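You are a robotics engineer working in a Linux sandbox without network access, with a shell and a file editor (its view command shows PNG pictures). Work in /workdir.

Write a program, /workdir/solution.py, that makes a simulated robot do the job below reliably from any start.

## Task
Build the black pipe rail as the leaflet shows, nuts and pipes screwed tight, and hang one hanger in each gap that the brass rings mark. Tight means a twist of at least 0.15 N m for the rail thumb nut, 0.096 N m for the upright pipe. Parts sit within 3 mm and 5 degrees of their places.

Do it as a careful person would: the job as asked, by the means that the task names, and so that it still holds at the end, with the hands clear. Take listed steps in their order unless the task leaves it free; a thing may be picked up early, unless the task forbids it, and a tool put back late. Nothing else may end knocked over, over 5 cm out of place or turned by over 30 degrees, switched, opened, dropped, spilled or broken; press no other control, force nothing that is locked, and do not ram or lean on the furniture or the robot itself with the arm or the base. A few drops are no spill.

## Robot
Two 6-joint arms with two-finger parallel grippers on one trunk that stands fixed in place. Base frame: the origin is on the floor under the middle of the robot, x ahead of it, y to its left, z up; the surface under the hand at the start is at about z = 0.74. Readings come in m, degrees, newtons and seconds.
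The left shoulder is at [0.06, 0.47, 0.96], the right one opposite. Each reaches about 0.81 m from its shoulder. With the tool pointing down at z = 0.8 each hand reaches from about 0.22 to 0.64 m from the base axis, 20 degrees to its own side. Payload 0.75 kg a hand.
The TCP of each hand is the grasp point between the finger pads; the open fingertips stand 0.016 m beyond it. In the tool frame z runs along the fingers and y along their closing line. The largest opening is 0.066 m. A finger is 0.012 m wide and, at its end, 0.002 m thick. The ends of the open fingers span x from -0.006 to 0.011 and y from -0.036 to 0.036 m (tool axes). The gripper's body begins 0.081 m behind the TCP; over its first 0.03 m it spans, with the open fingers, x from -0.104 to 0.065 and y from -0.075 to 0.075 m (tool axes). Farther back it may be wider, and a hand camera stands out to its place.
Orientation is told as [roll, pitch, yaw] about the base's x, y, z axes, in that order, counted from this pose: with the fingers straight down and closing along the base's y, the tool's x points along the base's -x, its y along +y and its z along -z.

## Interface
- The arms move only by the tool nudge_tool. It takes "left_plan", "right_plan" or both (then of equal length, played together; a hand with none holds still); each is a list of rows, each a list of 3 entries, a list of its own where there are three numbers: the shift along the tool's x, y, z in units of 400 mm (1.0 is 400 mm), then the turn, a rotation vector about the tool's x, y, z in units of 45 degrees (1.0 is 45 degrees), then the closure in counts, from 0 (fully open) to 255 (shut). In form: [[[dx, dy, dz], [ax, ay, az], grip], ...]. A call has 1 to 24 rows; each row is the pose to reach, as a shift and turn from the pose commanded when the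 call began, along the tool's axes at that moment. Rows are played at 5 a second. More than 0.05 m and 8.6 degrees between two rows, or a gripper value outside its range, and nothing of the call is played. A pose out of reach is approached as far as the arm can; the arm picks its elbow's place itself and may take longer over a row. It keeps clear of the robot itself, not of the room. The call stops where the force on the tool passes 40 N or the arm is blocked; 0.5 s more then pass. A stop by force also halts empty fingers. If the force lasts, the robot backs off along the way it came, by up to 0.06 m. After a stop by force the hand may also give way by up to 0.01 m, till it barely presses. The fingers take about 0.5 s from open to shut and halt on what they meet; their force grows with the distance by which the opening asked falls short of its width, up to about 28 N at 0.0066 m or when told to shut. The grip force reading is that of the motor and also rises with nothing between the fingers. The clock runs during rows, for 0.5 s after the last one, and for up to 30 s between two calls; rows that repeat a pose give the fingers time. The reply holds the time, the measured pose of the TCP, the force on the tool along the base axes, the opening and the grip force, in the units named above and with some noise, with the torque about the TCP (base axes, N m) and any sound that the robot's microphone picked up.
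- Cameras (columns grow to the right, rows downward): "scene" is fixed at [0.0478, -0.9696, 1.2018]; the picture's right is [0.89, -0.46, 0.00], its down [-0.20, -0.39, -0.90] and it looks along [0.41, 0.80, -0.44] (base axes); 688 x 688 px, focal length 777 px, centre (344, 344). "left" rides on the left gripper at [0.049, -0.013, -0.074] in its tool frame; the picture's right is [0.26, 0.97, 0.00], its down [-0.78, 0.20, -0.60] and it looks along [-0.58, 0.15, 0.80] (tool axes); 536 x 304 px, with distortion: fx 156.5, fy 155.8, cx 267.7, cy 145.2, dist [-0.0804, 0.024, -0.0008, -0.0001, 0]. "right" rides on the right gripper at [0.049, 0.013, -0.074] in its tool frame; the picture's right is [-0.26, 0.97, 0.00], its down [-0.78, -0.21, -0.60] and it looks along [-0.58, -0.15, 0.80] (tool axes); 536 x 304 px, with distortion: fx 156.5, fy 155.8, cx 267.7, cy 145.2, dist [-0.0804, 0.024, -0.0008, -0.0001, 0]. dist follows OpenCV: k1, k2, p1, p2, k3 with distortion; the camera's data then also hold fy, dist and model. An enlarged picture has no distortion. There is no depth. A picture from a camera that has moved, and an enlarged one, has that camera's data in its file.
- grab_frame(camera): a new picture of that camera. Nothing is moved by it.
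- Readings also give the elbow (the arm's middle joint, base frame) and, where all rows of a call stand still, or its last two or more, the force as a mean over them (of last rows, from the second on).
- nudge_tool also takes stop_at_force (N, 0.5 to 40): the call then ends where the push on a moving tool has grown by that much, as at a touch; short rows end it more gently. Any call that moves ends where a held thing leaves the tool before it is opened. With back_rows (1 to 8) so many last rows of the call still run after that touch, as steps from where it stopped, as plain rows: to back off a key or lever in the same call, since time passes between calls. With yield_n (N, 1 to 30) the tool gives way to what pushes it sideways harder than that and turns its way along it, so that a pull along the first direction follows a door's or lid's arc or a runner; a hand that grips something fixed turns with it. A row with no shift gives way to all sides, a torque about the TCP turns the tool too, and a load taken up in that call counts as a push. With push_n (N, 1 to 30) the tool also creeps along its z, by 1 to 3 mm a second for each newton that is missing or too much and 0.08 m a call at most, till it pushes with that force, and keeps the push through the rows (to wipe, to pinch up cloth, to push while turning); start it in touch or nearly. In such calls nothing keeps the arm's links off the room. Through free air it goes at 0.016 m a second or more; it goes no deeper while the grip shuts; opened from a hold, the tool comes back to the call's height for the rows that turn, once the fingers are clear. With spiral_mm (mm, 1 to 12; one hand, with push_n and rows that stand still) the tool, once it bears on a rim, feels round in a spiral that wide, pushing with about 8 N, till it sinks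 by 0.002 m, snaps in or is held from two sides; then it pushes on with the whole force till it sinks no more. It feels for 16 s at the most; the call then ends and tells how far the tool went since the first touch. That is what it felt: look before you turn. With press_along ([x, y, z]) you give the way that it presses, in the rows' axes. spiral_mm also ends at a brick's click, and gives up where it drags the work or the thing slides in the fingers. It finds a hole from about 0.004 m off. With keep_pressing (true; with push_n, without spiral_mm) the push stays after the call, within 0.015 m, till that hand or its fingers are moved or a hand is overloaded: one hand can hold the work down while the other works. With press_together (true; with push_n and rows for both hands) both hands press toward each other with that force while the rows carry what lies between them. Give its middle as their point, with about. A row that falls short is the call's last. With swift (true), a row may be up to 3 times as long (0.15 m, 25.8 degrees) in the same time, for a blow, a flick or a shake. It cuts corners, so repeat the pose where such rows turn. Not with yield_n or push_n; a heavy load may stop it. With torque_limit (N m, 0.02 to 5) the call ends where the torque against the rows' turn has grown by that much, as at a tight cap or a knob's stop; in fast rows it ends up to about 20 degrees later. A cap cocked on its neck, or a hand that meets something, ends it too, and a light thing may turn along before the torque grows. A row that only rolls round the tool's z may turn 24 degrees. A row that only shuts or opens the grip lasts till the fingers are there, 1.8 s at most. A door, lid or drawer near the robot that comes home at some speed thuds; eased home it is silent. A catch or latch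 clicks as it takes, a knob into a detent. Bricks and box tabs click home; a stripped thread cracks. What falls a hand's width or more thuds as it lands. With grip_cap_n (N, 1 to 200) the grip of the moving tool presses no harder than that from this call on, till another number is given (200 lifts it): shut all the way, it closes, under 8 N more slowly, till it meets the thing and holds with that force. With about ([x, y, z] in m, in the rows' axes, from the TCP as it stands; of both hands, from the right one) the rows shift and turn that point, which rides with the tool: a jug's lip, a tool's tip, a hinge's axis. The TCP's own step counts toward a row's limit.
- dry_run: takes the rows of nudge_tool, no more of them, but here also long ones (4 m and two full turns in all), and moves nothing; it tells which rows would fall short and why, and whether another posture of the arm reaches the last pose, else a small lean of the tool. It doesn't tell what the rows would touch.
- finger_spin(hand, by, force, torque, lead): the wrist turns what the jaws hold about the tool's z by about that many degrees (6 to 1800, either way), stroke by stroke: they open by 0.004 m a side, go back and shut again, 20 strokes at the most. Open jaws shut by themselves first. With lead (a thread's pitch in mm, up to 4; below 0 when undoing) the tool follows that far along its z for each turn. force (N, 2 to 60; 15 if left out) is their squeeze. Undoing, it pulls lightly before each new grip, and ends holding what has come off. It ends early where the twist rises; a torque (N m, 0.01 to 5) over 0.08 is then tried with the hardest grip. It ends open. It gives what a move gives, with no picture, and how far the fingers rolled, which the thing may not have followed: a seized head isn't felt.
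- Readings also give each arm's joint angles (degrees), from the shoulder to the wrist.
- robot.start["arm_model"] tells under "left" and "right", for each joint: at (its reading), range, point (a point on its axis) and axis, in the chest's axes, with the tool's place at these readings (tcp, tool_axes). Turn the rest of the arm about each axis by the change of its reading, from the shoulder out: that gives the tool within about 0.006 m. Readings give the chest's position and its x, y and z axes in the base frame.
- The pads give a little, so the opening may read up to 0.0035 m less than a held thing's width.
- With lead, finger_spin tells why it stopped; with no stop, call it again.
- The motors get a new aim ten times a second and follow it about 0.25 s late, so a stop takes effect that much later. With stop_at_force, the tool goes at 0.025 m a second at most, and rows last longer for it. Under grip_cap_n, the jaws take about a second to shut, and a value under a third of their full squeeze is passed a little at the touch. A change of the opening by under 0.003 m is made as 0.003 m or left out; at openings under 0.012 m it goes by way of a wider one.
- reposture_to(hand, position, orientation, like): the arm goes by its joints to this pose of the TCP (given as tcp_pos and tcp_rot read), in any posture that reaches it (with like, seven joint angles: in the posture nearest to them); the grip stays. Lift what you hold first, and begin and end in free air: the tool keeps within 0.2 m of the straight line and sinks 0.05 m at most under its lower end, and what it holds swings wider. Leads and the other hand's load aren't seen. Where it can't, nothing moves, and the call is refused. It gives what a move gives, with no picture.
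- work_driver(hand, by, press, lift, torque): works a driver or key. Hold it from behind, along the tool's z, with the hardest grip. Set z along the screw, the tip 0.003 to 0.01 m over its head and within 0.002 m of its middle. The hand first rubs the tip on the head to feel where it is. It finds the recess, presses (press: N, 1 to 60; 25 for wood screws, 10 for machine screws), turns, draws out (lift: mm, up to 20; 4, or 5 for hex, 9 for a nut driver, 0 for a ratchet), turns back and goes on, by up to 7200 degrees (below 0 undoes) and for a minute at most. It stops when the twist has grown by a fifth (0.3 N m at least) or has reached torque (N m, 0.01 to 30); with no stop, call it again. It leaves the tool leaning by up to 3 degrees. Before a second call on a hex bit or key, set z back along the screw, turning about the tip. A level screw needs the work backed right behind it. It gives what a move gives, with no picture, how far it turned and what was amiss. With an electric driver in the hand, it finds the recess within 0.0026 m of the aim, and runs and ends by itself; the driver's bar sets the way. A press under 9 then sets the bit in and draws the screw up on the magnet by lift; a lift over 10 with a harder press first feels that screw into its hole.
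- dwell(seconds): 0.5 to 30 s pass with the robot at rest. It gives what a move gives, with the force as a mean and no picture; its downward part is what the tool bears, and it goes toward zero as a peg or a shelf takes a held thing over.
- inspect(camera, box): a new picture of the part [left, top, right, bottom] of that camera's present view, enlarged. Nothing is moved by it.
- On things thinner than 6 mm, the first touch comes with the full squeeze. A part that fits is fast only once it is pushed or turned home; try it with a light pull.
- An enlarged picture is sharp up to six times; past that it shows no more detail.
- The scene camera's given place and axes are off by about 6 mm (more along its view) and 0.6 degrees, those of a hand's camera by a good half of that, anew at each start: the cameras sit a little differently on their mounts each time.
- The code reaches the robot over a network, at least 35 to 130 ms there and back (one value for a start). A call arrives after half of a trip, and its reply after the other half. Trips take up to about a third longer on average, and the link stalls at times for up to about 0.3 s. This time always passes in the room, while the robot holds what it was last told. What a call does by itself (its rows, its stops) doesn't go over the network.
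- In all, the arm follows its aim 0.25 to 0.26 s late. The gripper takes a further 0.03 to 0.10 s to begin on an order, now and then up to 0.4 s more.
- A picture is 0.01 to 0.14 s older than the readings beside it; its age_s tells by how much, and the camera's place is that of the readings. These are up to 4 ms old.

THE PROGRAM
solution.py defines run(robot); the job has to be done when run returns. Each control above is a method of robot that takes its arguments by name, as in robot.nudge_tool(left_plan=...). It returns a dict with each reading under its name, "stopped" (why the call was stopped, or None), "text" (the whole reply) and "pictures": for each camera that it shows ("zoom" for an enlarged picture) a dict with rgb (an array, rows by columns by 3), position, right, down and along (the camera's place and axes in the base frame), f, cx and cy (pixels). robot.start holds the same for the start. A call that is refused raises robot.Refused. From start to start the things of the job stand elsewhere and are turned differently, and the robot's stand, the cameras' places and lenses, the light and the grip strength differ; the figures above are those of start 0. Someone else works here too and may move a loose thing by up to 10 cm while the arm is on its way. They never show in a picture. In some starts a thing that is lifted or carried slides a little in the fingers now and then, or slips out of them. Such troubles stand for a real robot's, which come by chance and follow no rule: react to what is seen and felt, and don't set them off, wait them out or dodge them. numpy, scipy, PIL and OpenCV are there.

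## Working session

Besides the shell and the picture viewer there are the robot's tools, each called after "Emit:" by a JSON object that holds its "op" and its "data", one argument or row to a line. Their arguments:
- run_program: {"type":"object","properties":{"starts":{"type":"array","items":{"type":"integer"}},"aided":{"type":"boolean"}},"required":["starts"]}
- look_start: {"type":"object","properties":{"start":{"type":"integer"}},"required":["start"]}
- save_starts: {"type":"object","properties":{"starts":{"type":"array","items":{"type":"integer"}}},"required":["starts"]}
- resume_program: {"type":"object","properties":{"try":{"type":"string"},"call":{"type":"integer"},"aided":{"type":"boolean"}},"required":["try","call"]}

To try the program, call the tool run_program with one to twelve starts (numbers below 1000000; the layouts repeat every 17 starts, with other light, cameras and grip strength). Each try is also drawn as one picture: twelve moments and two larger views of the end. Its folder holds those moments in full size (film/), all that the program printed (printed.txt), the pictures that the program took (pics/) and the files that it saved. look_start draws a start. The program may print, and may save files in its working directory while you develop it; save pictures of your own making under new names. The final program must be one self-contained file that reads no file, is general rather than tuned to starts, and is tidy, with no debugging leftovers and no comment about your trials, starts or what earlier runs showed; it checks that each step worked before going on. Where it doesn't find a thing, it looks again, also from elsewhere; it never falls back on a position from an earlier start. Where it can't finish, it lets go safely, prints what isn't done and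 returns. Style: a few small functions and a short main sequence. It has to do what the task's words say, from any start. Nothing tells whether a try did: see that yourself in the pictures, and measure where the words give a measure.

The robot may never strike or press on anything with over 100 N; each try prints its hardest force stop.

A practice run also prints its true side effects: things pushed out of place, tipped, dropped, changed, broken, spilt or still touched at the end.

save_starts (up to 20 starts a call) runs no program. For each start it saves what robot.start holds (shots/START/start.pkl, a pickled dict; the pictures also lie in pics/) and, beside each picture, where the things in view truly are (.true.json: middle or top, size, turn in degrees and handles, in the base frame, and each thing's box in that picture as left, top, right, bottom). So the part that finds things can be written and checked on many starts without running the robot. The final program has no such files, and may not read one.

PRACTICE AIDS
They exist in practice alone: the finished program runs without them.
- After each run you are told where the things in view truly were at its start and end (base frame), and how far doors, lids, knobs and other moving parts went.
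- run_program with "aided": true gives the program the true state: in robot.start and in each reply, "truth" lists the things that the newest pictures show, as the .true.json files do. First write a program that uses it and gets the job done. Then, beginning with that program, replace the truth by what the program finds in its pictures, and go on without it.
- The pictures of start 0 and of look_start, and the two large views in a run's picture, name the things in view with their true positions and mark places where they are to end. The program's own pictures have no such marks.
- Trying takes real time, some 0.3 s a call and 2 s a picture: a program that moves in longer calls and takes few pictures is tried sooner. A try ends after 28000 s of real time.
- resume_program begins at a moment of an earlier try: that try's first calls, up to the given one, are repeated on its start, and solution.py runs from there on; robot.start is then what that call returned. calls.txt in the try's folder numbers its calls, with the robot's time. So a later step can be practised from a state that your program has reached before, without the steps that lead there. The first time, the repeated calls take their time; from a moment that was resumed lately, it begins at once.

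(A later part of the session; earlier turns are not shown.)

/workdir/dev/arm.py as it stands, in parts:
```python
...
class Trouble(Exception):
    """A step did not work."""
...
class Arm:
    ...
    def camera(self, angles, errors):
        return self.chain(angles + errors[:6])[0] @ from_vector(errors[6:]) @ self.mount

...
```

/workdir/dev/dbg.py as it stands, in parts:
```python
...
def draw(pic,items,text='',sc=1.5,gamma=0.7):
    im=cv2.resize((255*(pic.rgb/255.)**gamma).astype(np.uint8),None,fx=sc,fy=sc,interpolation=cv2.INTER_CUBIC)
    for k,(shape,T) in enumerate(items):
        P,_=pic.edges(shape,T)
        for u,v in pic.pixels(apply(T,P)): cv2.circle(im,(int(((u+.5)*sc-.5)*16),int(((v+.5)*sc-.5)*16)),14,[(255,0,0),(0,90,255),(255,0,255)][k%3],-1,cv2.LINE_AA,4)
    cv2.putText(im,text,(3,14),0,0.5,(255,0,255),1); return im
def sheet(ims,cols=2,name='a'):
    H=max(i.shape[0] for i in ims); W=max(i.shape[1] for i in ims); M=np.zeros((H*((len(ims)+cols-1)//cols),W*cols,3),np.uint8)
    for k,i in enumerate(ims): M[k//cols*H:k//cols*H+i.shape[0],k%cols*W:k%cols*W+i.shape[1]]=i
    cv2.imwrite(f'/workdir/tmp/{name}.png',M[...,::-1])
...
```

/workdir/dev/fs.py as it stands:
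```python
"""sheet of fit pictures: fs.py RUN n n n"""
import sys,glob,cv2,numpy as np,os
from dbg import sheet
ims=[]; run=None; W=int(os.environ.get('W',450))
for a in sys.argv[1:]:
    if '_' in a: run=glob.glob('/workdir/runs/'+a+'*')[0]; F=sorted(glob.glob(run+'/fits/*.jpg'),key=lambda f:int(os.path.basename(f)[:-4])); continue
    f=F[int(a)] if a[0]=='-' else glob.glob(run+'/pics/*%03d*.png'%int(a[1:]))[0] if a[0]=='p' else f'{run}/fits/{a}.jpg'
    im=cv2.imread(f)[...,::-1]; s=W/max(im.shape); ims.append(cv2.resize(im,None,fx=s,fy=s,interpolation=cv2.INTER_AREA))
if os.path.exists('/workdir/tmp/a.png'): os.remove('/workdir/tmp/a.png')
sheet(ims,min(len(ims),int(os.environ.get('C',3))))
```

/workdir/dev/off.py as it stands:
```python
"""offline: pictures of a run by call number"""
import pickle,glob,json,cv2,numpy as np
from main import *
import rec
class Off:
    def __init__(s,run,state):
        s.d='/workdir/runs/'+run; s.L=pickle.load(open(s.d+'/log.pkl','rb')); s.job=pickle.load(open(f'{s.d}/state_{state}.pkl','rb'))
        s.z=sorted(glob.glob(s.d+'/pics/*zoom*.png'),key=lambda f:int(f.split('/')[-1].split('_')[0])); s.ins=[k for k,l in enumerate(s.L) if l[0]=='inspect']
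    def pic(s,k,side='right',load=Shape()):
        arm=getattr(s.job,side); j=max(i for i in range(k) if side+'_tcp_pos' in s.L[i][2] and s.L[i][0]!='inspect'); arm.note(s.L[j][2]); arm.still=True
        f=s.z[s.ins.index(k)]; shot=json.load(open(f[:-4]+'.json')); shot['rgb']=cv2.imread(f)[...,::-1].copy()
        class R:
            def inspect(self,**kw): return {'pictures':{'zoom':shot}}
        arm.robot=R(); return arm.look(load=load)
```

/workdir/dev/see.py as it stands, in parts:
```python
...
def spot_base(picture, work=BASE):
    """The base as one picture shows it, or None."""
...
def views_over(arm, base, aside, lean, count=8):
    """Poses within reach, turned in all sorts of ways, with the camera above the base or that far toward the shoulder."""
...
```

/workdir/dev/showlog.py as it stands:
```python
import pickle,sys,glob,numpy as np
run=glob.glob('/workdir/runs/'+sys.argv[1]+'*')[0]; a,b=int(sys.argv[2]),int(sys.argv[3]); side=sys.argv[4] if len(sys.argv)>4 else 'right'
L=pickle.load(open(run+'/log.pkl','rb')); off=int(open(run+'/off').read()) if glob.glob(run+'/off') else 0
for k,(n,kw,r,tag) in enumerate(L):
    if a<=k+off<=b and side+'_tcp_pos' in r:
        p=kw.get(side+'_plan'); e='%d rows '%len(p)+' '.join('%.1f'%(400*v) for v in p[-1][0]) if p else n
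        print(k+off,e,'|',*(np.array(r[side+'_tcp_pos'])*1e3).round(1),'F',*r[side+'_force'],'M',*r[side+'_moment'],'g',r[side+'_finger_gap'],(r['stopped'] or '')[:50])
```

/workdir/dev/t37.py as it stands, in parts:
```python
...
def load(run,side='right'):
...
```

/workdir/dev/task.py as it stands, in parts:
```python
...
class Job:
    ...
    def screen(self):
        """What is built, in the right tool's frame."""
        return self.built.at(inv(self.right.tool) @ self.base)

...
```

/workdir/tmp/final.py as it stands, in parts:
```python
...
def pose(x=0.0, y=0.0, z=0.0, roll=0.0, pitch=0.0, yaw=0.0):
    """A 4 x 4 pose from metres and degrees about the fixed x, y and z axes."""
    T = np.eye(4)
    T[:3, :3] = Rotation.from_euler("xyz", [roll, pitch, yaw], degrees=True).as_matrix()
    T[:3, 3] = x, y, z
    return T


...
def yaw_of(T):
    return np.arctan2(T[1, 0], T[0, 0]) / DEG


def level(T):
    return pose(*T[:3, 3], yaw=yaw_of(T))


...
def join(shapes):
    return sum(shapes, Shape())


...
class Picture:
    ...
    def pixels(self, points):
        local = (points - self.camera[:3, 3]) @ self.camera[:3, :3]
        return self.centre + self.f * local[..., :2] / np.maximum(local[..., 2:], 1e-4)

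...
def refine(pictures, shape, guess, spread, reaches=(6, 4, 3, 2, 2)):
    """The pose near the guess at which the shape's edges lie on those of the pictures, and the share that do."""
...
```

Emit:
{"op": "run_program", "data": {
  "starts": [205,206,207,208,209,210,211,212,213,214]
}}

```text
start 205: the program ran to its end; ended at 2107 s after 2162 calls; force stops 0; side effects: none; picture: runs/057_start205/film.png
truly, at the start (base frame, m): oak base middle [0.478, -0.13, 0.761], turned 8.0 degrees; pipe flange middle [0.422, -0.4, 0.752], turned -90.0 degrees; brass collar middle [0.556, -0.27, 0.75], turned -99.0 degrees; pipe flange middle [0.422, -0.492, 0.752], turned -90.0 degrees; brass collar middle [0.506, -0.505, 0.754], turned 147.0 degrees; oak brace middle [0.47, -0.564, 0.763], turned 0.0 degrees; top rail middle [0.472, 0.26, 0.765], turned 2.0 degrees; small hanger middle [0.351, 0.139, 0.796], turned 2.0 degrees; small hanger middle [0.385, 0.14, 0.796], turned 2.0 degrees; small hanger middle [0.419, 0.141, 0.796], turned 2.0 degrees; small hanger middle [0.453, 0.142, 0.796], turned 2.0 degrees; small hanger middle [0.487, 0.143, 0.796], turned 2.0 degrees; small hanger middle [0.521, 0.144, 0.796], turned 2.0 degrees; rail thumb nut middle [0.345, -0.381, 0.754], turned -90.0 degrees; rail thumb nut middle [0.325, -0.461, 0.754], turned 134.0 degrees; upright pipe middle [0.585, -0.4, 0.819], turned -90.0 degrees
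truly, at the end (base frame, m): oak base middle [0.429, -0.258, 0.761], turned 1.0 degrees; pipe flange middle [0.553, -0.256, 0.77], turned -179.0 degrees; brass collar middle [0.459, -0.339, 0.762], turned -117.0 degrees; pipe flange middle [0.304, -0.259, 0.77], turned 1.0 degrees; brass collar middle [0.506, -0.505, 0.754], turned 147.0 degrees; oak brace middle [0.47, -0.564, 0.763], turned 0.0 degrees; top rail middle [0.472, 0.26, 0.765], turned 2.0 degrees; small hanger middle [0.351, 0.139, 0.796], turned 2.0 degrees; small hanger middle [0.385, 0.14, 0.796], turned 2.0 degrees; small hanger middle [0.419, 0.141, 0.796], turned 2.0 degrees; small hanger middle [0.453, 0.142, 0.796], turned 2.0 degrees; small hanger middle [0.487, 0.143, 0.796], turned 2.0 degrees; small hanger middle [0.521, 0.144, 0.796], turned 2.0 degrees; rail thumb nut middle [0.345, -0.381, 0.754], turned -90.0 degrees; rail thumb nut middle [0.325, -0.461, 0.754], turned 134.0 degrees; upright pipe middle [0.585, -0.4, 0.819], turned -90.0 degrees
LOST 2

start 206: the program ran to its end; ended at 1224 s after 1214 calls; force stops 0; side effects: none; picture: runs/057_start206/film.png
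truly, at the start (base frame, m): oak base middle [0.492, -0.15, 0.761], turned 105.0 degrees; pipe flange middle [0.422, -0.4, 0.752], turned -90.0 degrees; brass collar middle [0.535, -0.405, 0.754], turned 138.0 degrees; pipe flange middle [0.422, -0.492, 0.752], turned -90.0 degrees; brass collar middle [0.504, -0.456, 0.754], turned 72.0 degrees; oak brace middle [0.47, -0.564, 0.763], turned 0.0 degrees; top rail middle [0.463, 0.267, 0.765], turned 2.0 degrees; small hanger middle [0.342, 0.145, 0.796], turned 2.0 degrees; small hanger middle [0.376, 0.146, 0.796], turned 2.0 degrees; small hanger middle [0.41, 0.147, 0.796], turned 2.0 degrees; small hanger middle [0.444, 0.148, 0.796], turned 2.0 degrees; small hanger middle [0.478, 0.15, 0.796], turned 2.0 degrees; small hanger middle [0.512, 0.151, 0.796], turned 2.0 degrees; rail thumb nut middle [0.329, -0.34, 0.752], turned 81.0 degrees; rail thumb nut middle [0.345, -0.424, 0.754], turned -90.0 degrees; upright pipe middle [0.585, -0.4, 0.819], turned -90.0 degrees
truly, at the end (base frame, m): oak base middle [0.427, -0.261, 0.761], turned 179.0 degrees; pipe flange middle [0.552, -0.265, 0.77], turned 179.0 degrees; brass collar middle [0.535, -0.405, 0.754], turned 138.0 degrees; pipe flange middle [0.302, -0.258, 0.77], turned -2.0 degrees; brass collar middle [0.503, -0.455, 0.754], turned 72.0 degrees; oak brace middle [0.469, -0.563, 0.763], turned 0.0 degrees; top rail middle [0.463, 0.267, 0.765], turned 2.0 degrees; small hanger middle [0.342, 0.145, 0.796], turned 2.0 degrees; small hanger middle [0.376, 0.146, 0.796], turned 2.0 degrees; small hanger middle [0.41, 0.147, 0.796], turned 2.0 degrees; small hanger middle [0.444, 0.148, 0.796], turned 2.0 degrees; small hanger middle [0.478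, 0.15, 0.796], turned 2.0 degrees; small hanger middle [0.512, 0.151, 0.796], turned 2.0 degrees; rail thumb nut middle [0.477, -0.292, 0.772], turned -60.0 degrees; rail thumb nut middle [0.344, -0.423, 0.754], turned -90.0 degrees; upright pipe middle [0.584, -0.4, 0.819], turned -90.0 degrees
EXC reaching:83 < path_to:181 < move:194 < withdraw:16 < recover:34 < drops:63 < run:5 Trouble('the right hand does not reach [ 0.5  -0.31  0.84]')

start 207: the program ran to its end; ended at 1928 s after 1973 calls; force stops 0; side effects: none; picture: runs/057_start207/film.png
truly, at the start (base frame, m): oak base middle [0.441, -0.083, 0.761], turned 89.0 degrees; pipe flange middle [0.412, -0.354, 0.752], turned -90.0 degrees; brass collar middle [0.523, -0.354, 0.754], turned -125.0 degrees; pipe flange middle [0.412, -0.446, 0.752], turned -90.0 degrees; brass collar middle [0.529, -0.458, 0.754], turned 172.0 degrees; oak brace middle [0.461, -0.518, 0.763], turned 0.0 degrees; top rail middle [0.476, 0.327, 0.765], turned 1.0 degrees; small hanger middle [0.353, 0.207, 0.796], turned 1.0 degrees; small hanger middle [0.387, 0.208, 0.796], turned 1.0 degrees; small hanger middle [0.421, 0.208, 0.796], turned 1.0 degrees; small hanger middle [0.455, 0.209, 0.796], turned 1.0 degrees; small hanger middle [0.489, 0.209, 0.796], turned 1.0 degrees; small hanger middle [0.523, 0.21, 0.796], turned 1.0 degrees; rail thumb nut middle [0.324, -0.217, 0.75], turned -26.0 degrees; rail thumb nut middle [0.335, -0.378, 0.754], turned -90.0 degrees; upright pipe middle [0.575, -0.354, 0.819], turned -90.0 degrees
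truly, at the end (base frame, m): oak base middle [0.421, -0.209, 0.761], turned 179.0 degrees; pipe flange middle [0.546, -0.212, 0.77], turned 179.0 degrees; brass collar middle [0.523, -0.354, 0.754], turned -125.0 degrees; pipe flange middle [0.296, -0.208, 0.77], turned 179.0 degrees; brass collar middle [0.529, -0.458, 0.754], turned 172.0 degrees; oak brace middle [0.461, -0.518, 0.763], turned 0.0 degrees; top rail middle [0.476, 0.327, 0.765], turned 1.0 degrees; small hanger middle [0.353, 0.207, 0.796], turned 1.0 degrees; small hanger middle [0.387, 0.208, 0.796], turned 1.0 degrees; small hanger middle [0.421, 0.208, 0.796], turned 1.0 degrees; small hanger middle [0.455, 0.209, 0.796], turned 1.0 degrees; small hanger middle [0.489, 0.209, 0.796], turned 1.0 degrees; small hanger middle [0.523, 0.21, 0.796], turned 1.0 degrees; rail thumb nut middle [0.437, -0.295, 0.757], turned 179.0 degrees; rail thumb nut middle [0.335, -0.378, 0.754], turned -90.0 degrees; upright pipe middle [0.575, -0.354, 0.819], turned -90.0 degrees
LOST 1

start 208: the program ran to its end; ended at 2112 s after 1933 calls; force stops 0; side effects: none; picture: runs/057_start208/film.png
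truly, at the start (base frame, m): oak base middle [0.476, -0.099, 0.761], turned -98.0 degrees; pipe flange middle [0.372, -0.35, 0.752], turned -90.0 degrees; brass collar middle [0.489, -0.36, 0.754], turned 63.0 degrees; pipe flange middle [0.372, -0.442, 0.752], turned -90.0 degrees; brass collar middle [0.437, -0.38, 0.754], turned -10.0 degrees; oak brace middle [0.42, -0.514, 0.763], turned 0.0 degrees; top rail middle [0.43, 0.327, 0.765], turned -2.0 degrees; small hanger middle [0.301, 0.214, 0.796], turned -2.0 degrees; small hanger middle [0.335, 0.213, 0.796], turned -2.0 degrees; small hanger middle [0.369, 0.212, 0.796], turned -2.0 degrees; small hanger middle [0.403, 0.21, 0.796], turned -2.0 degrees; small hanger middle [0.437, 0.209, 0.796], turned -2.0 degrees; small hanger middle [0.471, 0.208, 0.796], turned -2.0 degrees; rail thumb nut middle [0.295, -0.331, 0.754], turned -90.0 degrees; rail thumb nut middle [0.295, -0.374, 0.754], turned -90.0 degrees; upright pipe middle [0.535, -0.35, 0.819], turned -90.0 degrees
truly, at the end (base frame, m): oak base middle [0.403, -0.204, 0.761], turned -174.0 degrees; pipe flange middle [0.526, -0.193, 0.77], turned -174.0 degrees; brass collar middle [0.488, -0.261, 0.772], turned -162.0 degrees; pipe flange middle [0.279, -0.217, 0.77], turned -175.0 degrees; brass collar middle [0.437, -0.38, 0.754], turned -10.0 degrees; oak brace middle [0.42, -0.514, 0.763], turned 0.0 degrees; top rail middle [0.43, 0.327, 0.765], turned -2.0 degrees; small hanger middle [0.301, 0.214, 0.796], turned -2.0 degrees; small hanger middle [0.335, 0.213, 0.796], turned -2.0 degrees; small hanger middle [0.369, 0.212, 0.796], turned -2.0 degrees; small hanger middle [0.403, 0.21, 0.796], turned -2.0 degrees; small hanger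 middle [0.437, 0.209, 0.796], turned -2.0 degrees; small hanger middle [0.471, 0.208, 0.796], turned -2.0 degrees; rail thumb nut middle [0.295, -0.331, 0.754], turned -90.0 degrees; rail thumb nut middle [0.295, -0.374, 0.754], turned -90.0 degrees; upright pipe middle [0.535, -0.35, 0.819], turned -90.0 degrees
DONE

start 209: the program ran to its end; ended at 1809 s after 1710 calls; force stops 0; side effects: pipe tray is still touched; picture: runs/057_start209/film.png
truly, at the start (base frame, m): oak base middle [0.413, -0.065, 0.761], turned -13.0 degrees; pipe flange middle [0.381, -0.354, 0.752], turned -93.0 degrees; brass collar middle [0.458, -0.352, 0.754], turned -175.0 degrees; pipe flange middle [0.376, -0.446, 0.752], turned -93.0 degrees; brass collar middle [0.464, -0.45, 0.754], turned -93.0 degrees; oak brace middle [0.421, -0.52, 0.763], turned -3.0 degrees; top rail middle [0.42, 0.36, 0.763], turned 16.0 degrees; small hanger middle [0.299, 0.188, 0.796], turned 3.0 degrees; small hanger middle [0.333, 0.19, 0.796], turned 3.0 degrees; small hanger middle [0.367, 0.192, 0.796], turned 3.0 degrees; small hanger middle [0.401, 0.193, 0.796], turned 3.0 degrees; small hanger middle [0.435, 0.195, 0.796], turned 3.0 degrees; small hanger middle [0.469, 0.197, 0.796], turned 3.0 degrees; rail thumb nut middle [0.286, -0.323, 0.754], turned -65.0 degrees; rail thumb nut middle [0.303, -0.374, 0.754], turned -93.0 degrees; upright pipe middle [0.544, -0.362, 0.819], turned -93.0 degrees
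truly, at the end (base frame, m): 
LOST 4

start 210: the program ran to its end; ended at 2140 s after 2132 calls; force stops 0; side effects: none; picture: runs/057_start210/film.png
truly, at the start (base frame, m): oak base middle [0.483, -0.152, 0.761], turned 69.0 degrees; pipe flange middle [0.41, -0.404, 0.752], turned -89.0 degrees; brass collar middle [0.528, -0.439, 0.754], turned -88.0 degrees; pipe flange middle [0.412, -0.496, 0.752], turned -89.0 degrees; brass collar middle [0.5, -0.494, 0.754], turned -89.0 degrees; oak brace middle [0.462, -0.567, 0.763], turned 1.0 degrees; top rail middle [0.478, 0.266, 0.765], turned -1.0 degrees; small hanger middle [0.35, 0.151, 0.796], turned -1.0 degrees; small hanger middle [0.384, 0.15, 0.796], turned -1.0 degrees; small hanger middle [0.418, 0.149, 0.796], turned -1.0 degrees; small hanger middle [0.452, 0.148, 0.796], turned -1.0 degrees; small hanger middle [0.486, 0.147, 0.796], turned -1.0 degrees; small hanger middle [0.52, 0.147, 0.796], turned -1.0 degrees; rail thumb nut middle [0.333, -0.387, 0.754], turned -89.0 degrees; rail thumb nut middle [0.334, -0.43, 0.754], turned -89.0 degrees; upright pipe middle [0.573, -0.401, 0.819], turned -89.0 degrees
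truly, at the end (base frame, m): oak base middle [0.439, -0.264, 0.761], turned 1.0 degrees; pipe flange middle [0.564, -0.262, 0.77], turned -178.0 degrees; brass collar middle [0.499, -0.386, 0.754], turned 136.0 degrees; pipe flange middle [0.315, -0.268, 0.77], turned 1.0 degrees; brass collar middle [0.503, -0.497, 0.754], turned -90.0 degrees; oak brace middle [0.464, -0.569, 0.763], turned 1.0 degrees; top rail middle [0.478, 0.266, 0.765], turned -1.0 degrees; small hanger middle [0.35, 0.151, 0.796], turned -1.0 degrees; small hanger middle [0.384, 0.15, 0.796], turned -1.0 degrees; small hanger middle [0.418, 0.149, 0.796], turned -1.0 degrees; small hanger middle [0.452, 0.148, 0.796], turned -1.0 degrees; small hanger middle [0.486, 0.147, 0.796], turned -1.0 degrees; small hanger middle [0.52, 0.147, 0.796], turned -1.0 degrees; rail thumb nut middle [0.438, -0.236, 0.772], turned -44.0 degrees; rail thumb nut middle [0.339, -0.431, 0.754], turned -90.0 degrees; upright pipe middle [0.579, -0.405, 0.819], turned -90.0 degrees
DONE

start 211: the program ran to its end; ended at 103 s after 56 calls; force stops 0; side effects: none; picture: runs/057_start211/film.png
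truly, at the start (base frame, m): oak base middle [0.53, -0.1, 0.761], turned -69.0 degrees; pipe flange middle [0.436, -0.353, 0.752], turned -91.0 degrees; brass collar middle [0.37, -0.238, 0.75], turned -109.0 degrees; pipe flange middle [0.433, -0.445, 0.752], turned -91.0 degrees; brass collar middle [0.549, -0.412, 0.754], turned -149.0 degrees; oak brace middle [0.479, -0.518, 0.763], turned -1.0 degrees; top rail middle [0.474, 0.315, 0.765], turned 1.0 degrees; small hanger middle [0.351, 0.195, 0.796], turned 1.0 degrees; small hanger middle [0.385, 0.196, 0.796], turned 1.0 degrees; small hanger middle [0.419, 0.196, 0.796], turned 1.0 degrees; small hanger middle [0.453, 0.197, 0.796], turned 1.0 degrees; small hanger middle [0.487, 0.198, 0.796], turned 1.0 degrees; small hanger middle [0.521, 0.198, 0.796], turned 1.0 degrees; rail thumb nut middle [0.325, -0.219, 0.75], turned 61.0 degrees; rail thumb nut middle [0.358, -0.375, 0.754], turned -91.0 degrees; upright pipe middle [0.598, -0.357, 0.819], turned -91.0 degrees
truly, at the end (base frame, m): oak base middle [0.53, -0.1, 0.761], turned -69.0 degrees; pipe flange middle [0.436, -0.353, 0.752], turned -91.0 degrees; brass collar middle [0.37, -0.238, 0.75], turned -109.0 degrees; pipe flange middle [0.433, -0.445, 0.752], turned -91.0 degrees; brass collar middle [0.549, -0.412, 0.754], turned -149.0 degrees; oak brace middle [0.479, -0.518, 0.763], turned -1.0 degrees; top rail middle [0.474, 0.315, 0.765], turned 1.0 degrees; small hanger middle [0.351, 0.195, 0.796], turned 1.0 degrees; small hanger middle [0.385, 0.196, 0.796], turned 1.0 degrees; small hanger middle [0.419, 0.196, 0.796], turned 1.0 degrees; small hanger middle [0.453, 0.197, 0.796], turned 1.0 degrees; small hanger middle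 [0.487, 0.198, 0.796], turned 1.0 degrees; small hanger middle [0.521, 0.198, 0.796], turned 1.0 degrees; rail thumb nut middle [0.325, -0.219, 0.75], turned 61.0 degrees; rail thumb nut middle [0.358, -0.375, 0.754], turned -91.0 degrees; upright pipe middle [0.598, -0.357, 0.819], turned -91.0 degrees
FAILED 0

start 212: the program ran to its end; ended at 2615 s after 2536 calls; force stops 0; side effects: none; picture: runs/057_start212/film.png
truly, at the start (base frame, m): oak base middle [0.409, -0.084, 0.761], turned 9.0 degrees; pipe flange middle [0.364, -0.406, 0.752], turned -90.0 degrees; brass collar middle [0.505, -0.335, 0.75], turned -36.0 degrees; pipe flange middle [0.365, -0.498, 0.752], turned -90.0 degrees; brass collar middle [0.449, -0.471, 0.754], turned -34.0 degrees; oak brace middle [0.413, -0.57, 0.763], turned 0.0 degrees; top rail middle [0.399, 0.326, 0.763], turned 23.0 degrees; small hanger middle [0.292, 0.145, 0.796], turned -4.0 degrees; small hanger middle [0.326, 0.143, 0.796], turned -4.0 degrees; small hanger middle [0.36, 0.14, 0.796], turned -4.0 degrees; small hanger middle [0.394, 0.138, 0.796], turned -4.0 degrees; small hanger middle [0.428, 0.136, 0.796], turned -4.0 degrees; small hanger middle [0.462, 0.133, 0.796], turned -4.0 degrees; rail thumb nut middle [0.287, -0.388, 0.754], turned -90.0 degrees; rail thumb nut middle [0.287, -0.431, 0.754], turned -90.0 degrees; upright pipe middle [0.527, -0.405, 0.819], turned -90.0 degrees
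truly, at the end (base frame, m): oak base middle [0.405, -0.2, 0.761], turned 3.0 degrees; pipe flange middle [0.529, -0.194, 0.77], turned -176.0 degrees; brass collar middle [0.392, -0.295, 0.75], turned -130.0 degrees; pipe flange middle [0.279, -0.207, 0.77], turned -177.0 degrees; brass collar middle [0.449, -0.471, 0.754], turned -34.0 degrees; oak brace middle [0.413, -0.57, 0.763], turned 0.0 degrees; top rail middle [0.399, 0.326, 0.763], turned 23.0 degrees; small hanger middle [0.292, 0.145, 0.796], turned -4.0 degrees; small hanger middle [0.326, 0.143, 0.796], turned -4.0 degrees; small hanger middle [0.36, 0.14, 0.796], turned -4.0 degrees; small hanger middle [0.394, 0.138, 0.796], turned -4.0 degrees; small hanger middle [0.428, 0.136, 0.796], turned -4.0 degrees; small hanger middle [0.462, 0.133, 0.796], turned -4.0 degrees; rail thumb nut middle [0.287, -0.387, 0.754], turned -90.0 degrees; rail thumb nut middle [0.287, -0.43, 0.754], turned -90.0 degrees; upright pipe middle [0.527, -0.405, 0.819], turned -90.0 degrees
LOST 4

start 213: the program ran to its end; ended at 2029 s after 1901 calls; force stops 0; side effects: rail base is still touched; rail collar1 is still touched; picture: runs/057_start213/film.png
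truly, at the start (base frame, m): oak base middle [0.378, -0.07, 0.761], turned 26.0 degrees; pipe flange middle [0.326, -0.347, 0.752], turned -89.0 degrees; brass collar middle [0.416, -0.395, 0.754], turned 81.0 degrees; pipe flange middle [0.328, -0.439, 0.752], turned -89.0 degrees; brass collar middle [0.448, -0.321, 0.754], turned -53.0 degrees; oak brace middle [0.377, -0.51, 0.763], turned 1.0 degrees; top rail middle [0.37, 0.313, 0.765], turned 0.0 degrees; small hanger middle [0.245, 0.195, 0.796], turned 0.0 degrees; small hanger middle [0.279, 0.195, 0.796], turned 0.0 degrees; small hanger middle [0.313, 0.195, 0.796], turned 0.0 degrees; small hanger middle [0.347, 0.195, 0.796], turned 0.0 degrees; small hanger middle [0.381, 0.195, 0.796], turned 0.0 degrees; small hanger middle [0.415, 0.195, 0.796], turned 0.0 degrees; rail thumb nut middle [0.223, -0.252, 0.75], turned -121.0 degrees; rail thumb nut middle [0.231, -0.344, 0.754], turned -100.0 degrees; upright pipe middle [0.489, -0.344, 0.819], turned -89.0 degrees
truly, at the end (base frame, m): oak base middle [0.382, -0.174, 0.761], turned 0.0 degrees; pipe flange middle [0.507, -0.174, 0.77], turned -178.0 degrees; brass collar middle [0.416, -0.395, 0.754], turned 81.0 degrees; pipe flange middle [0.256, -0.176, 0.77], turned -180.0 degrees; brass collar middle [0.479, -0.259, 0.753], turned 73.0 degrees; oak brace middle [0.377, -0.51, 0.763], turned 1.0 degrees; top rail middle [0.37, 0.313, 0.765], turned 0.0 degrees; small hanger middle [0.245, 0.195, 0.796], turned 0.0 degrees; small hanger middle [0.279, 0.195, 0.796], turned 0.0 degrees; small hanger middle [0.313, 0.195, 0.796], turned 0.0 degrees; small hanger middle [0.347, 0.195, 0.796], turned 0.0 degrees; small hanger middle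 [0.381, 0.195, 0.796], turned 0.0 degrees; small hanger middle [0.415, 0.195, 0.796], turned 0.0 degrees; rail thumb nut middle [0.381, -0.148, 0.772], turned 150.0 degrees; rail thumb nut middle [0.38, -0.206, 0.772], turned 165.0 degrees; upright pipe middle [0.489, -0.344, 0.819], turned -90.0 degrees
LOST 2

start 214: the program ran to its end; ended at 1035 s after 968 calls; force stops 0; side effects: none; picture: runs/057_start214/film.png
truly, at the start (base frame, m): oak base middle [0.416, -0.201, 0.761], turned -179.0 degrees; pipe flange middle [0.372, -0.45, 0.752], turned -90.0 degrees; brass collar middle [0.495, -0.448, 0.754], turned -176.0 degrees; pipe flange middle [0.372, -0.542, 0.752], turned -90.0 degrees; brass collar middle [0.472, -0.5, 0.754], turned 42.0 degrees; oak brace middle [0.42, -0.614, 0.763], turned 0.0 degrees; top rail middle [0.414, 0.225, 0.765], turned 3.0 degrees; small hanger middle [0.296, 0.101, 0.796], turned 3.0 degrees; small hanger middle [0.33, 0.103, 0.796], turned 3.0 degrees; small hanger middle [0.364, 0.104, 0.796], turned 3.0 degrees; small hanger middle [0.398, 0.106, 0.796], turned 3.0 degrees; small hanger middle [0.432, 0.108, 0.796], turned 3.0 degrees; small hanger middle [0.465, 0.11, 0.796], turned 3.0 degrees; rail thumb nut middle [0.295, -0.381, 0.75], turned -72.0 degrees; rail thumb nut middle [0.297, -0.331, 0.75], turned 135.0 degrees; upright pipe middle [0.535, -0.45, 0.819], turned -90.0 degrees
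truly, at the end (base frame, m): oak base middle [0.399, -0.211, 0.761], turned -180.0 degrees; pipe flange middle [0.524, -0.211, 0.77], turned -180.0 degrees; brass collar middle [0.493, -0.443, 0.754], turned -174.0 degrees; pipe flange middle [0.274, -0.212, 0.77], turned 0.0 degrees; brass collar middle [0.471, -0.497, 0.754], turned 42.0 degrees; oak brace middle [0.42, -0.61, 0.763], turned 0.0 degrees; top rail middle [0.414, 0.225, 0.765], turned 3.0 degrees; small hanger middle [0.296, 0.101, 0.796], turned 3.0 degrees; small hanger middle [0.33, 0.103, 0.796], turned 3.0 degrees; small hanger middle [0.364, 0.104, 0.796], turned 3.0 degrees; small hanger middle [0.398, 0.106, 0.796], turned 3.0 degrees; small hanger middle [0.432, 0.108, 0.796], turned 3.0 degrees; small hanger middle [0.465, 0.11, 0.796], turned 3.0 degrees; rail thumb nut middle [0.295, -0.381, 0.75], turned -72.0 degrees; rail thumb nut middle [0.398, -0.181, 0.774], turned -10.0 degrees; upright pipe middle [0.534, -0.447, 0.819], turned -92.0 degrees
LOST 0
```

```bash
cd /workdir; cat > dev/dsum.py <<'E'
import sys,re,glob
for d in sorted(glob.glob('/workdir/runs/'+sys.argv[1]+'*')):
    if len(sys.argv)>2 and d[-3:] not in sys.argv[2:]: continue
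    print('==',d[-3:]); on=False; prev=None
    for l in open(d+'/out.txt'):
        l=l.rstrip()
        if l.startswith('>> DROP'): on=True
        if l.startswith('survey'):
            l='S '+' '.join(re.findall(r'[nc]\([^)]* [^)]*\)',l))+' n%d c%d'%(l.count('n('),l.count('c('))
            if l==prev: continue
        prev=l
        if l.startswith(('TROUBLE','FAILED','EXC','LOST','  !')) or on and l.startswith(('>> DROP','S ','STOOD')) or on and l.startswith('take') and 'yaw' in l or on and l.startswith('  lower') and float(l.split()[3])>4:
            print(re.sub(r' +',' ',l).replace('TROUBLE call','T').replace("Trouble('the ",'').replace(' < tried','')[:150])
E
python dev/dsum.py 057 205 206 207 211 214; cat runs/057_start211/out.txt | cut -c1-200
```

```text
== 205
T 136 nut is no longer where it was') take < slide < slide_to_right_hand
>> DROP 0 nut [ 497. -316. 807.] base [ 0.43 -0.26]
S n(516,-333 0.4) n4 c2
take nut [ 516.5 -334.2 746.4] [ 1.2 0.5 -0.4 0.9 -1.1 -0.3] 0.80 tilt 0 yaw -90
S n(431,-213 0.0) n4 c2
take nut [ 432.1 -214.5 774.5] [ 0. 0.6 0.7 0.1 -0.2 -0. ] 0.60 tilt 35 yaw 0
S n4 c2
STOOD 0 1009
S n4 c2
>> DROP 1 nut [ 423. -311. 839.] base [ 0.43 -0.26]
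S n(448,-315 -1.0) n4 c2
take nut [ 448.8 -316. 783. ] [ 0.2 0.1 1.2 -0.2 0.4 0. ] 0.58 tilt 35 yaw 120
 lower 7.9 left 5.7 owed 4.7 dF 6.0 [0.8 5.7 0.2]
S n(431,-204 0.4) n4 c2
take nut [ 431.9 -205.2 768.1] [ 0.9 -0. -0. -0.1 -0.1 0. ] 0.71 tilt 35 yaw 0
S n4 c2
STOOD 1 1487
S n4 c2
 ! 1595 row 5 (right hand): the held thing left the tool
T 1595 Trouble('stopped in row 5 (right hand): the held thing left the tool') play < follow < move < seize < take < fetch
S n4 c2
>> DROP 2 collar [ 447. -334. 822.] base [ 0.43 -0.26]
S c(470,-335 -0.0) n4 c2
take collar [ 474. -334.8 760.5] [-0.6 -0.7 -3.1 -4.3 0.1 -0.2] 0.25 tilt 0 yaw 180
T 1826 collar is no longer where it was') take < fetch
S n4 c2
T 1934 collar is no longer where it was') take < fetch
S c(470,-334 -0.0) n4 c2
take collar [ 473.8 -335.6 759.2] [ 1.5 0.8 -3. -3.7 -0.5 -0.2] 0.25 tilt 0 yaw 180
T 2048 collar is no longer where it was') take < fetch
S c(470,-336 -0.1) n4 c2
take collar [ 474. -335.5 758.3] [ 0.6 -0.3 -3.2 -2.7 -0.6 -0.1] 0.24 tilt 0 yaw 180
T 2162 collar is no longer where it was') take < fetch
LOST 2
== 206
 ! 313 row 1 (right hand): the held thing left the tool
T 313 Trouble('stopped in row 1 (right hand): the held thing left the tool') play < follow < move < travel < carry < set_down < slide < slide_to_right
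>> DROP 0 nut [ 481. -335. 809.] base [ 0.42 -0.26]
EXC reaching:83 < path_to:181 < move:194 < withdraw:16 < recover:34 < drops:63 < run:5 right hand does not reach [ 0.5 -0.31 0.84]')
== 207
>> DROP 0 nut [ 372. -284. 824.] base [ 0.42 -0.2 ]
S n(438,-340 0.4) n4 c2
take nut [ 438.3 -340.6 750.2] [ 0.9 0.1 -0.2 -0.3 -0.4 0.1] 0.70 tilt 0 yaw 90
S n(419,-162 -0.0) n4 c2
take nut [ 419.2 -162.3 774.7] [-0.6 0.2 0.2 0.2 -1.1 -0. ] 0.60 tilt 35 yaw 0
S n4 c2
STOOD 0 838
S n4 c2
>> DROP 1 nut [ 468. -270. 820.] base [ 0.42 -0.2 ]
S n3 c2
T 1216 Trouble('no standing nut is to be seen') fetch
S n3 c2
T 1470 Trouble('no standing nut is to be seen') fetch
S n3 c2
T 1721 Trouble('no standing nut is to be seen') fetch
S n3 c2
T 1973 Trouble('no standing nut is to be seen') fetch
LOST 1
== 211
T 5 base is not seen well') calibrate < calibrate_right
T 22 base is not seen well') calibrate < calibrate_right
T 39 base is not seen well') calibrate < calibrate_right
T 56 base is not seen well') calibrate < calibrate_right
FAILED 0
== 214
 ! 157 the right tool went since the first touch: [-0.0014, -0.0009, -0.0208] row 2 (right hand): it sank and bears again, or is held from two sides
>> DROP 0 nut [ 334. -292. 836.] base [ 0.41 -0.21]
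S n(374,-390 -1.0) n4 c2
take nut [ 375. -390.8 760.3] [ 0.2 -0.1 1.1 0.3 -0.5 0. ] 0.59 tilt 0 yaw 75
 lower 21.6 left 13.6 owed 2.7 dF 10.6 [ 1. 13.6 0.3]
 lower 13.7 left 13.7 owed 3.5 dF 7.6 [ 1.1 13.7 0.1]
T 332 fingers do not get round the nut') take < fetch
S n(375,-388 -1.0) n4 c2
take nut [ 375. -388.5 760.5] [-0.2 -0.1 0.4 -0. -0.1 0. ] 0.58 tilt 0 yaw 105
T 436 nut is not in the hand') seize < take < fetch
S n(320,-379 -0.1) n4 c2
take nut [ 321.2 -378.9 751.9] [ 2.1 -0.1 1. -1.2 -3.6 -0.1] 0.54 tilt 0 yaw -15
S n3 c2
T 744 Trouble('no standing nut is to be seen') fetch
S n3 c2
T 968 Trouble('no standing nut is to be seen') fetch
LOST 0
>> 0
TROUBLE call 5 Trouble('the base is not seen well') calibrate < calibrate_right
TROUBLE call 22 Trouble('the base is not seen well') calibrate < calibrate_right
TROUBLE call 39 Trouble('the base is not seen well') calibrate < calibrate_right
TROUBLE call 56 Trouble('the base is not seen well') calibrate < calibrate_right
FAILED 0
```

```bash
cd /workdir/dev; python showlog.py 057_start211 0 23 | cut -c1-140; ls ../runs/057_start211/pics | head -20; cat > t43.py <<'E'
from off import *
import rec
d='/workdir/runs/057_start211'; L=pickle.load(open(d+'/log.pkl','rb'))
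class Rb: start=L[0][2]
job=Job(Rb()); o=Off.__new__(Off); o.d=d;o.L=L;o.job=job
o.z=sorted(glob.glob(d+'/pics/*zoom*.png'),key=lambda f:int(f.split('/')[-1].split('_')[0])); o.ins=[k for k,l in enumerate(L) if l[0]=='inspect']
print(o.ins)
p=o.pic(o.ins[0]); T=spot_base(p); print(T.round(3),yaw_of(T))
T=pose(*T[:2,3],.761,yaw=yaw_of(T)); q=o.pic(o.ins[1]); T2,s=refine([q],BASE,T,(8,8,.5,.05,.05,3),(12,8,6,4,3,2)); print(T2.round(3),s)
print(len(views_over(job.right,level(T2),0,25)))
from dbg import draw,sheet
sheet([draw(p,[(BASE,T)],'a',sc=1),draw(q,[(BASE,T2)],'b',sc=1)],2)
E
python t43.py
```

```text
0 start | 353.8 -221.5 1059.4 F -0.7 1.2 0.5 M -0.01 0.01 -0.02 g 0.0659 
1 nudge_tool | 353.6 -221.3 1059.4 F -1.1 -0.7 -0.5 M 0.04 -0.1 0.02 g 0.0659 
2 4 rows -65.7 74.7 39.5 | 419.4 -149.6 1018.6 F -9.8 -9.2 -5.0 M -0.01 -0.12 -0.06 g 0.0659 
3 dwell | 420.2 -148.6 1018.2 F -10.7 -9.2 -4.5 M 0.03 -0.07 -0.09 g 0.0659 
6 nudge_tool | 420.6 -147.3 1018.5 F -5.6 -3.2 -2.2 M 0.0 -0.12 -0.04 g 0.0659 
7 nudge_tool | 420.6 -147.3 1018.5 F -5.4 -4.4 -1.2 M -0.03 -0.08 -0.05 g 0.0659 
8 nudge_tool | 420.6 -147.2 1018.5 F -4.6 -4.3 -2.3 M -0.02 -0.1 -0.05 g 0.0659 
9 nudge_tool | 419.9 -147.4 1018.7 F -7.8 -7.7 -2.8 M 0.02 -0.13 -0.13 g 0.0659 
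10 2 rows -0.1 -1.7 -1.6 | 421.2 -146.5 1018.3 F 7.2 6.2 4.2 M -0.1 0.05 -0.03 g 0.0659 
11 4 rows -3.7 0.5 -41.9 | 423.9 -144.5 1061.5 F -12.8 -10.3 -7.5 M 0.02 -0.12 0.07 g 0.0659 
12 13 rows 211.8 -311.7 28.0 | 299.7 -499.6 1051.4 F 5.7 -0.5 3.1 M 0.04 0.07 -0.12 g 0.0659 
13 2 rows 0.0 0.0 0.0 | 299.5 -499.7 1051.2 F 6.4 0.4 3.4 M 0.04 0.09 -0.1 g 0.0659 
14 13 rows -121.2 354.3 28.7 | 419.9 -150.9 1016.7 F -10.5 -10.3 -3.9 M 0.04 -0.1 0.09 g 0.0659 
15 dwell | 420.3 -150.4 1016.9 F -10.3 -8.8 -4.7 M 0.08 -0.08 0.11 g 0.0659 
18 nudge_tool | 420.4 -150.2 1016.9 F -8.3 -8.3 -4.8 M 0.07 -0.05 0.12 g 0.0659 
19 4 rows -44.2 -10.6 -4.6 | 462.5 -144.0 1017.1 F -14.2 -11.5 -5.9 M 0.1 -0.01 -0.06 g 0.0659 
20 dwell | 462.8 -144.0 1017.6 F -14.4 -10.8 -6.3 M 0.09 -0.07 -0.07 g 0.0659 
23 nudge_tool | 463.9 -144.4 1017.8 F -6.7 -5.1 -2.8 M 0.09 -0.04 -0.06 g 0.0659 
000_left.json
000_left.png
000_right.json
000_right.png
000_scene.json
000_scene.png
004_zoom.json
004_zoom.png
005_zoom.json
005_zoom.png
020_zoom.json
020_zoom.png
021_zoom.json
021_zoom.png
025_zoom.json
025_zoom.png
026_zoom.json
026_zoom.png
041_zoom.json
041_zoom.png
[4, 5, 16, 17, 21, 22, 33, 34, 38, 39, 50, 51, 55, 56]
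[[ 0.38  0.93  0.    0.53]
 [-0.93  0.38 -0.02 -0.09]
 [-0.02  0.01  1.    0.77]
 [ 0.    0.    0.    1.  ]] -67.93521790052274
[[ 0.36  0.93  0.    0.53]
 [-0.93  0.36 -0.   -0.09]
 [-0.    0.    1.    0.76]
 [ 0.    0.    0.    1.  ]] 0.6487670617299709
0
```

```bash
cd /workdir/dev; cat > near.py <<'E'
import sys,re
run,x,y,a,b=sys.argv[1],*map(float,sys.argv[2:6])
import glob
for l in open(glob.glob('/workdir/runs/'+run+'*')[0]+'/fits.txt'):
    v=[float(s) for s in re.sub(r'[\[\]]',' ',l).split()]
    if a<=v[0]<=b and (v[2]-x)**2+(v[3]-y)**2<35**2: print(*[int(s) for s in v[:5]],v[5],end=' | ')
print()
E
python near.py 057_start205 459 -339 1700 1830; python near.py 057_start207 437 -295 950 1216; python near.py 057_start214 398 -181 500 744
```

```text
1754 136 464 -338 743 0.22 | 1764 128 462 -330 744 0.36 | 1769 232 466 -322 758 0.17 | 1774 136 462 -338 743 0.35 | 1783 136 465 -339 743 0.26 | 1796 136 465 -335 744 0.22 | 1800 232 454 -317 758 0.15 | 1804 128 463 -334 760 0.16 | 1819 128 471 -335 759 0.51 | 1820 128 471 -335 759 0.51 | 1826 128 474 -334 760 0.25 | 
988 136 433 -279 743 0.3 | 1001 52 458 -279 743 0.41 | 1002 52 459 -279 743 0.36 | 1005 52 412 -279 744 0.32 | 1006 128 429 -283 744 0.29 | 1016 128 432 -285 742 0.3 | 1021 232 447 -268 759 0.22 | 1028 136 435 -285 745 0.44 | 1039 128 434 -281 743 0.33 | 1066 136 433 -279 743 0.28 | 1071 136 434 -274 752 0.4 | 1072 136 434 -274 752 0.4 | 1082 136 433 -279 743 0.26 | 1090 52 454 -286 743 0.34 | 1091 52 454 -286 743 0.35 | 1092 136 433 -281 743 0.31 | 1099 136 435 -282 745 0.37 | 1106 136 436 -284 744 0.48 | 1113 128 435 -280 741 0.31 | 1135 136 434 -278 744 0.35 | 1141 136 434 -274 753 0.38 | 1142 136 434 -274 753 0.38 | 1150 136 433 -280 743 0.35 | 1159 128 431 -283 745 0.34 | 1166 136 435 -280 743 0.26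 | 1182 128 432 -282 741 0.32 | 1210 136 435 -279 744 0.33 | 1215 136 434 -274 752 0.4 | 1216 136 434 -274 752 0.4 | 
514 232 392 -166 758 0.32 | 556 232 379 -151 759 0.2 | 558 136 406 -184 760 0.24 | 571 128 416 -190 762 0.2 | 610 232 427 -166 760 0.31 | 613 128 410 -186 761 0.3 | 618 136 418 -183 773 0.28 | 619 136 418 -183 773 0.28 | 624 128 421 -188 772 0.31 | 625 128 421 -188 772 0.31 | 631 232 378 -153 757 0.15 | 632 232 386 -198 758 0.09 | 634 136 406 -184 761 0.24 | 639 232 426 -170 758 0.51 | 641 128 410 -190 761 0.23 | 646 136 413 -192 760 0.27 | 671 232 429 -166 757 0.36 | 673 128 409 -190 760 0.28 | 679 128 421 -187 773 0.36 | 680 128 421 -187 773 0.36 | 691 232 380 -151 759 0.19 | 693 232 400 -203 757 0.09 | 695 136 407 -185 763 0.25 | 699 232 391 -168 757 0.49 | 702 136 408 -191 761 0.25 | 707 232 397 -168 761 0.41 | 709 128 418 -191 764 0.25 | 719 136 408 -190 761 0.32 | 734 232 383 -155 760 0.15 | 736 232 399 -204 757 0.07 | 738 128 411 -186 761 0.23 | 743 136 428 -189 771 0.31 | 744 136 428 -189 771 0.31 | 
```

```bash
cd /workdir/dev; W=380 C=4 python fs.py 057_start205 1819 1820 1826 057_start207 1071 1072 1106 057_start214 618 619 679 680 743 558
```

```text
(no output)
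```

View /workdir/tmp/a.png

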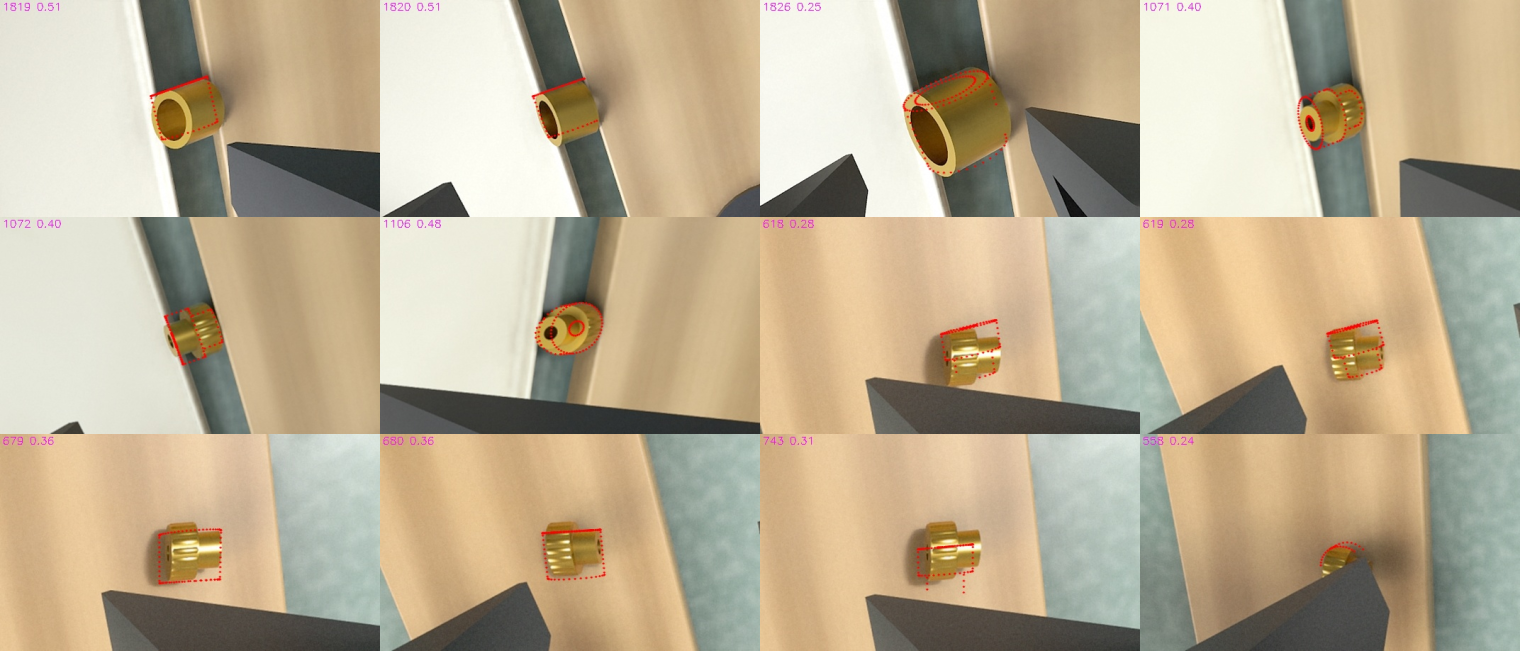

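```bash
cd /workdir/dev; cat > t44.py <<'E'
from off import *
import re
D=[]
for d in sorted(glob.glob('/workdir/runs/057*')+glob.glob('/workdir/runs/054_start1[789][245]')):
    st=sorted(glob.glob(d+'/state_0[0-3].pkl'))
    if len(st)<4: continue
    run=d.split('/')[-1]; o=Off(run,'03'); job=o.job
    F=[[float(s) for s in re.sub(r'[\[\]]',' ',l).split()] for l in open(d+'/fits.txt')]
    seen=[]
    for a,b in zip(F,F[1:]):
        if a[1] in(128,136) and a[1:]==b[1:] and b[0]==a[0]+1 and b[0]>job.right.robot if isinstance(job.right.robot,int) else True:
            if not(a[1] in(128,136) and a[1:]==b[1:] and b[0]==a[0]+1): continue
            if sum(norm(np.array(a[2:4])-s)<15 for s in seen)>=2: continue
            ks=[k for k in o.ins if k<=b[0]][-2:]
            if len(ks)<2 or ks[1]-ks[0]==1: continue
            seen.append(np.array(a[2:4])); P=[]
            for k in ks:
                o.pic(k); P.append(o.pic(k,load=job.screen()))
            for p in P: p.tensor=None
            D.append((run[-3:],ks[1],np.array(a[2:5])/1e3,a[5],P,job.base))
print(len(D),[(d[0],d[1]) for d in D]); pickle.dump(D,open('/workdir/tmp/fallen.pkl','wb'))
E
python t44.py; cat > t45.py <<'E'
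from off import *
from dbg import sheet
D=pickle.load(open('/workdir/tmp/fallen.pkl','rb')); ims=[]
for run,k,c,s,P,base in D[::3][:16]:
    p=P[1]; rgb=cv2.GaussianBlur(p.rgb.astype(np.float32),(0,0),1.5)+4; y=(rgb[...,1]-rgb[...,2])/(rgb[...,1]+rgb[...,2])
    u,v=p.pixels(c+[0,0,.005]).astype(int); h=int(.03*p.f/norm(p.camera[:3,3]-c))
    crop=lambda im:cv2.resize(cv2.getRectSubPix(im,(2*h,2*h),(float(u),float(v))),(160,160))
    a=crop(p.rgb).copy(); cv2.putText(a,f'{run} {k}',(2,12),0,.4,(255,0,255))
    ims+=[a,crop(cv2.applyColorMap(np.clip(y*400,0,255).astype(np.uint8)//20*20,cv2.COLORMAP_JET)[...,::-1].copy())]
sheet(ims,8)
E
python t45.py
```

```text
79 [('172', 971), ('172', 977), ('172', 1094), ('172', 1100), ('182', 882), ('182', 935), ('182', 941), ('182', 947), ('185', 1074), ('185', 1294), ('185', 1352), ('185', 1358), ('185', 1668), ('185', 1732), ('194', 1082), ('194', 1088), ('194', 1156), ('194', 1232), ('194', 1238), ('194', 1349), ('194', 1498), ('205', 753), ('205', 875), ('205', 1228), ('205', 1357), ('205', 1820), ('205', 2042), ('207', 579), ('207', 705), ('207', 1072), ('207', 1142), ('208', 470), ('208', 530), ('208', 629), ('208', 925), ('208', 1029), ('208', 1636), ('208', 1738), ('209', 347), ('209', 450), ('209', 835), ('209', 936), ('209', 1412), ('209', 1506), ('210', 402), ('210', 513), ('210', 818), ('210', 930), ('210', 1420), ('210', 1832), ('212', 509), ('212', 804), ('212', 906), ('212', 1286), ('212', 1390), ('212', 1495), ('212', 1788), ('212', 1845), ('212', 1851), ('212', 1857), ('212', 2064), ('212', 2129), ('213', 517), ('213', 793), ('213', 899), ('213', 905), ('213', 1011), ('213', 1017), ('213', 1215), ('213', 1591), ('213', 1687), ('214', 319), ('214', 417), ('214', 522), ('214', 619), ('214', 625), ('214', 686), ('214',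 899), ('214', 905)]
```

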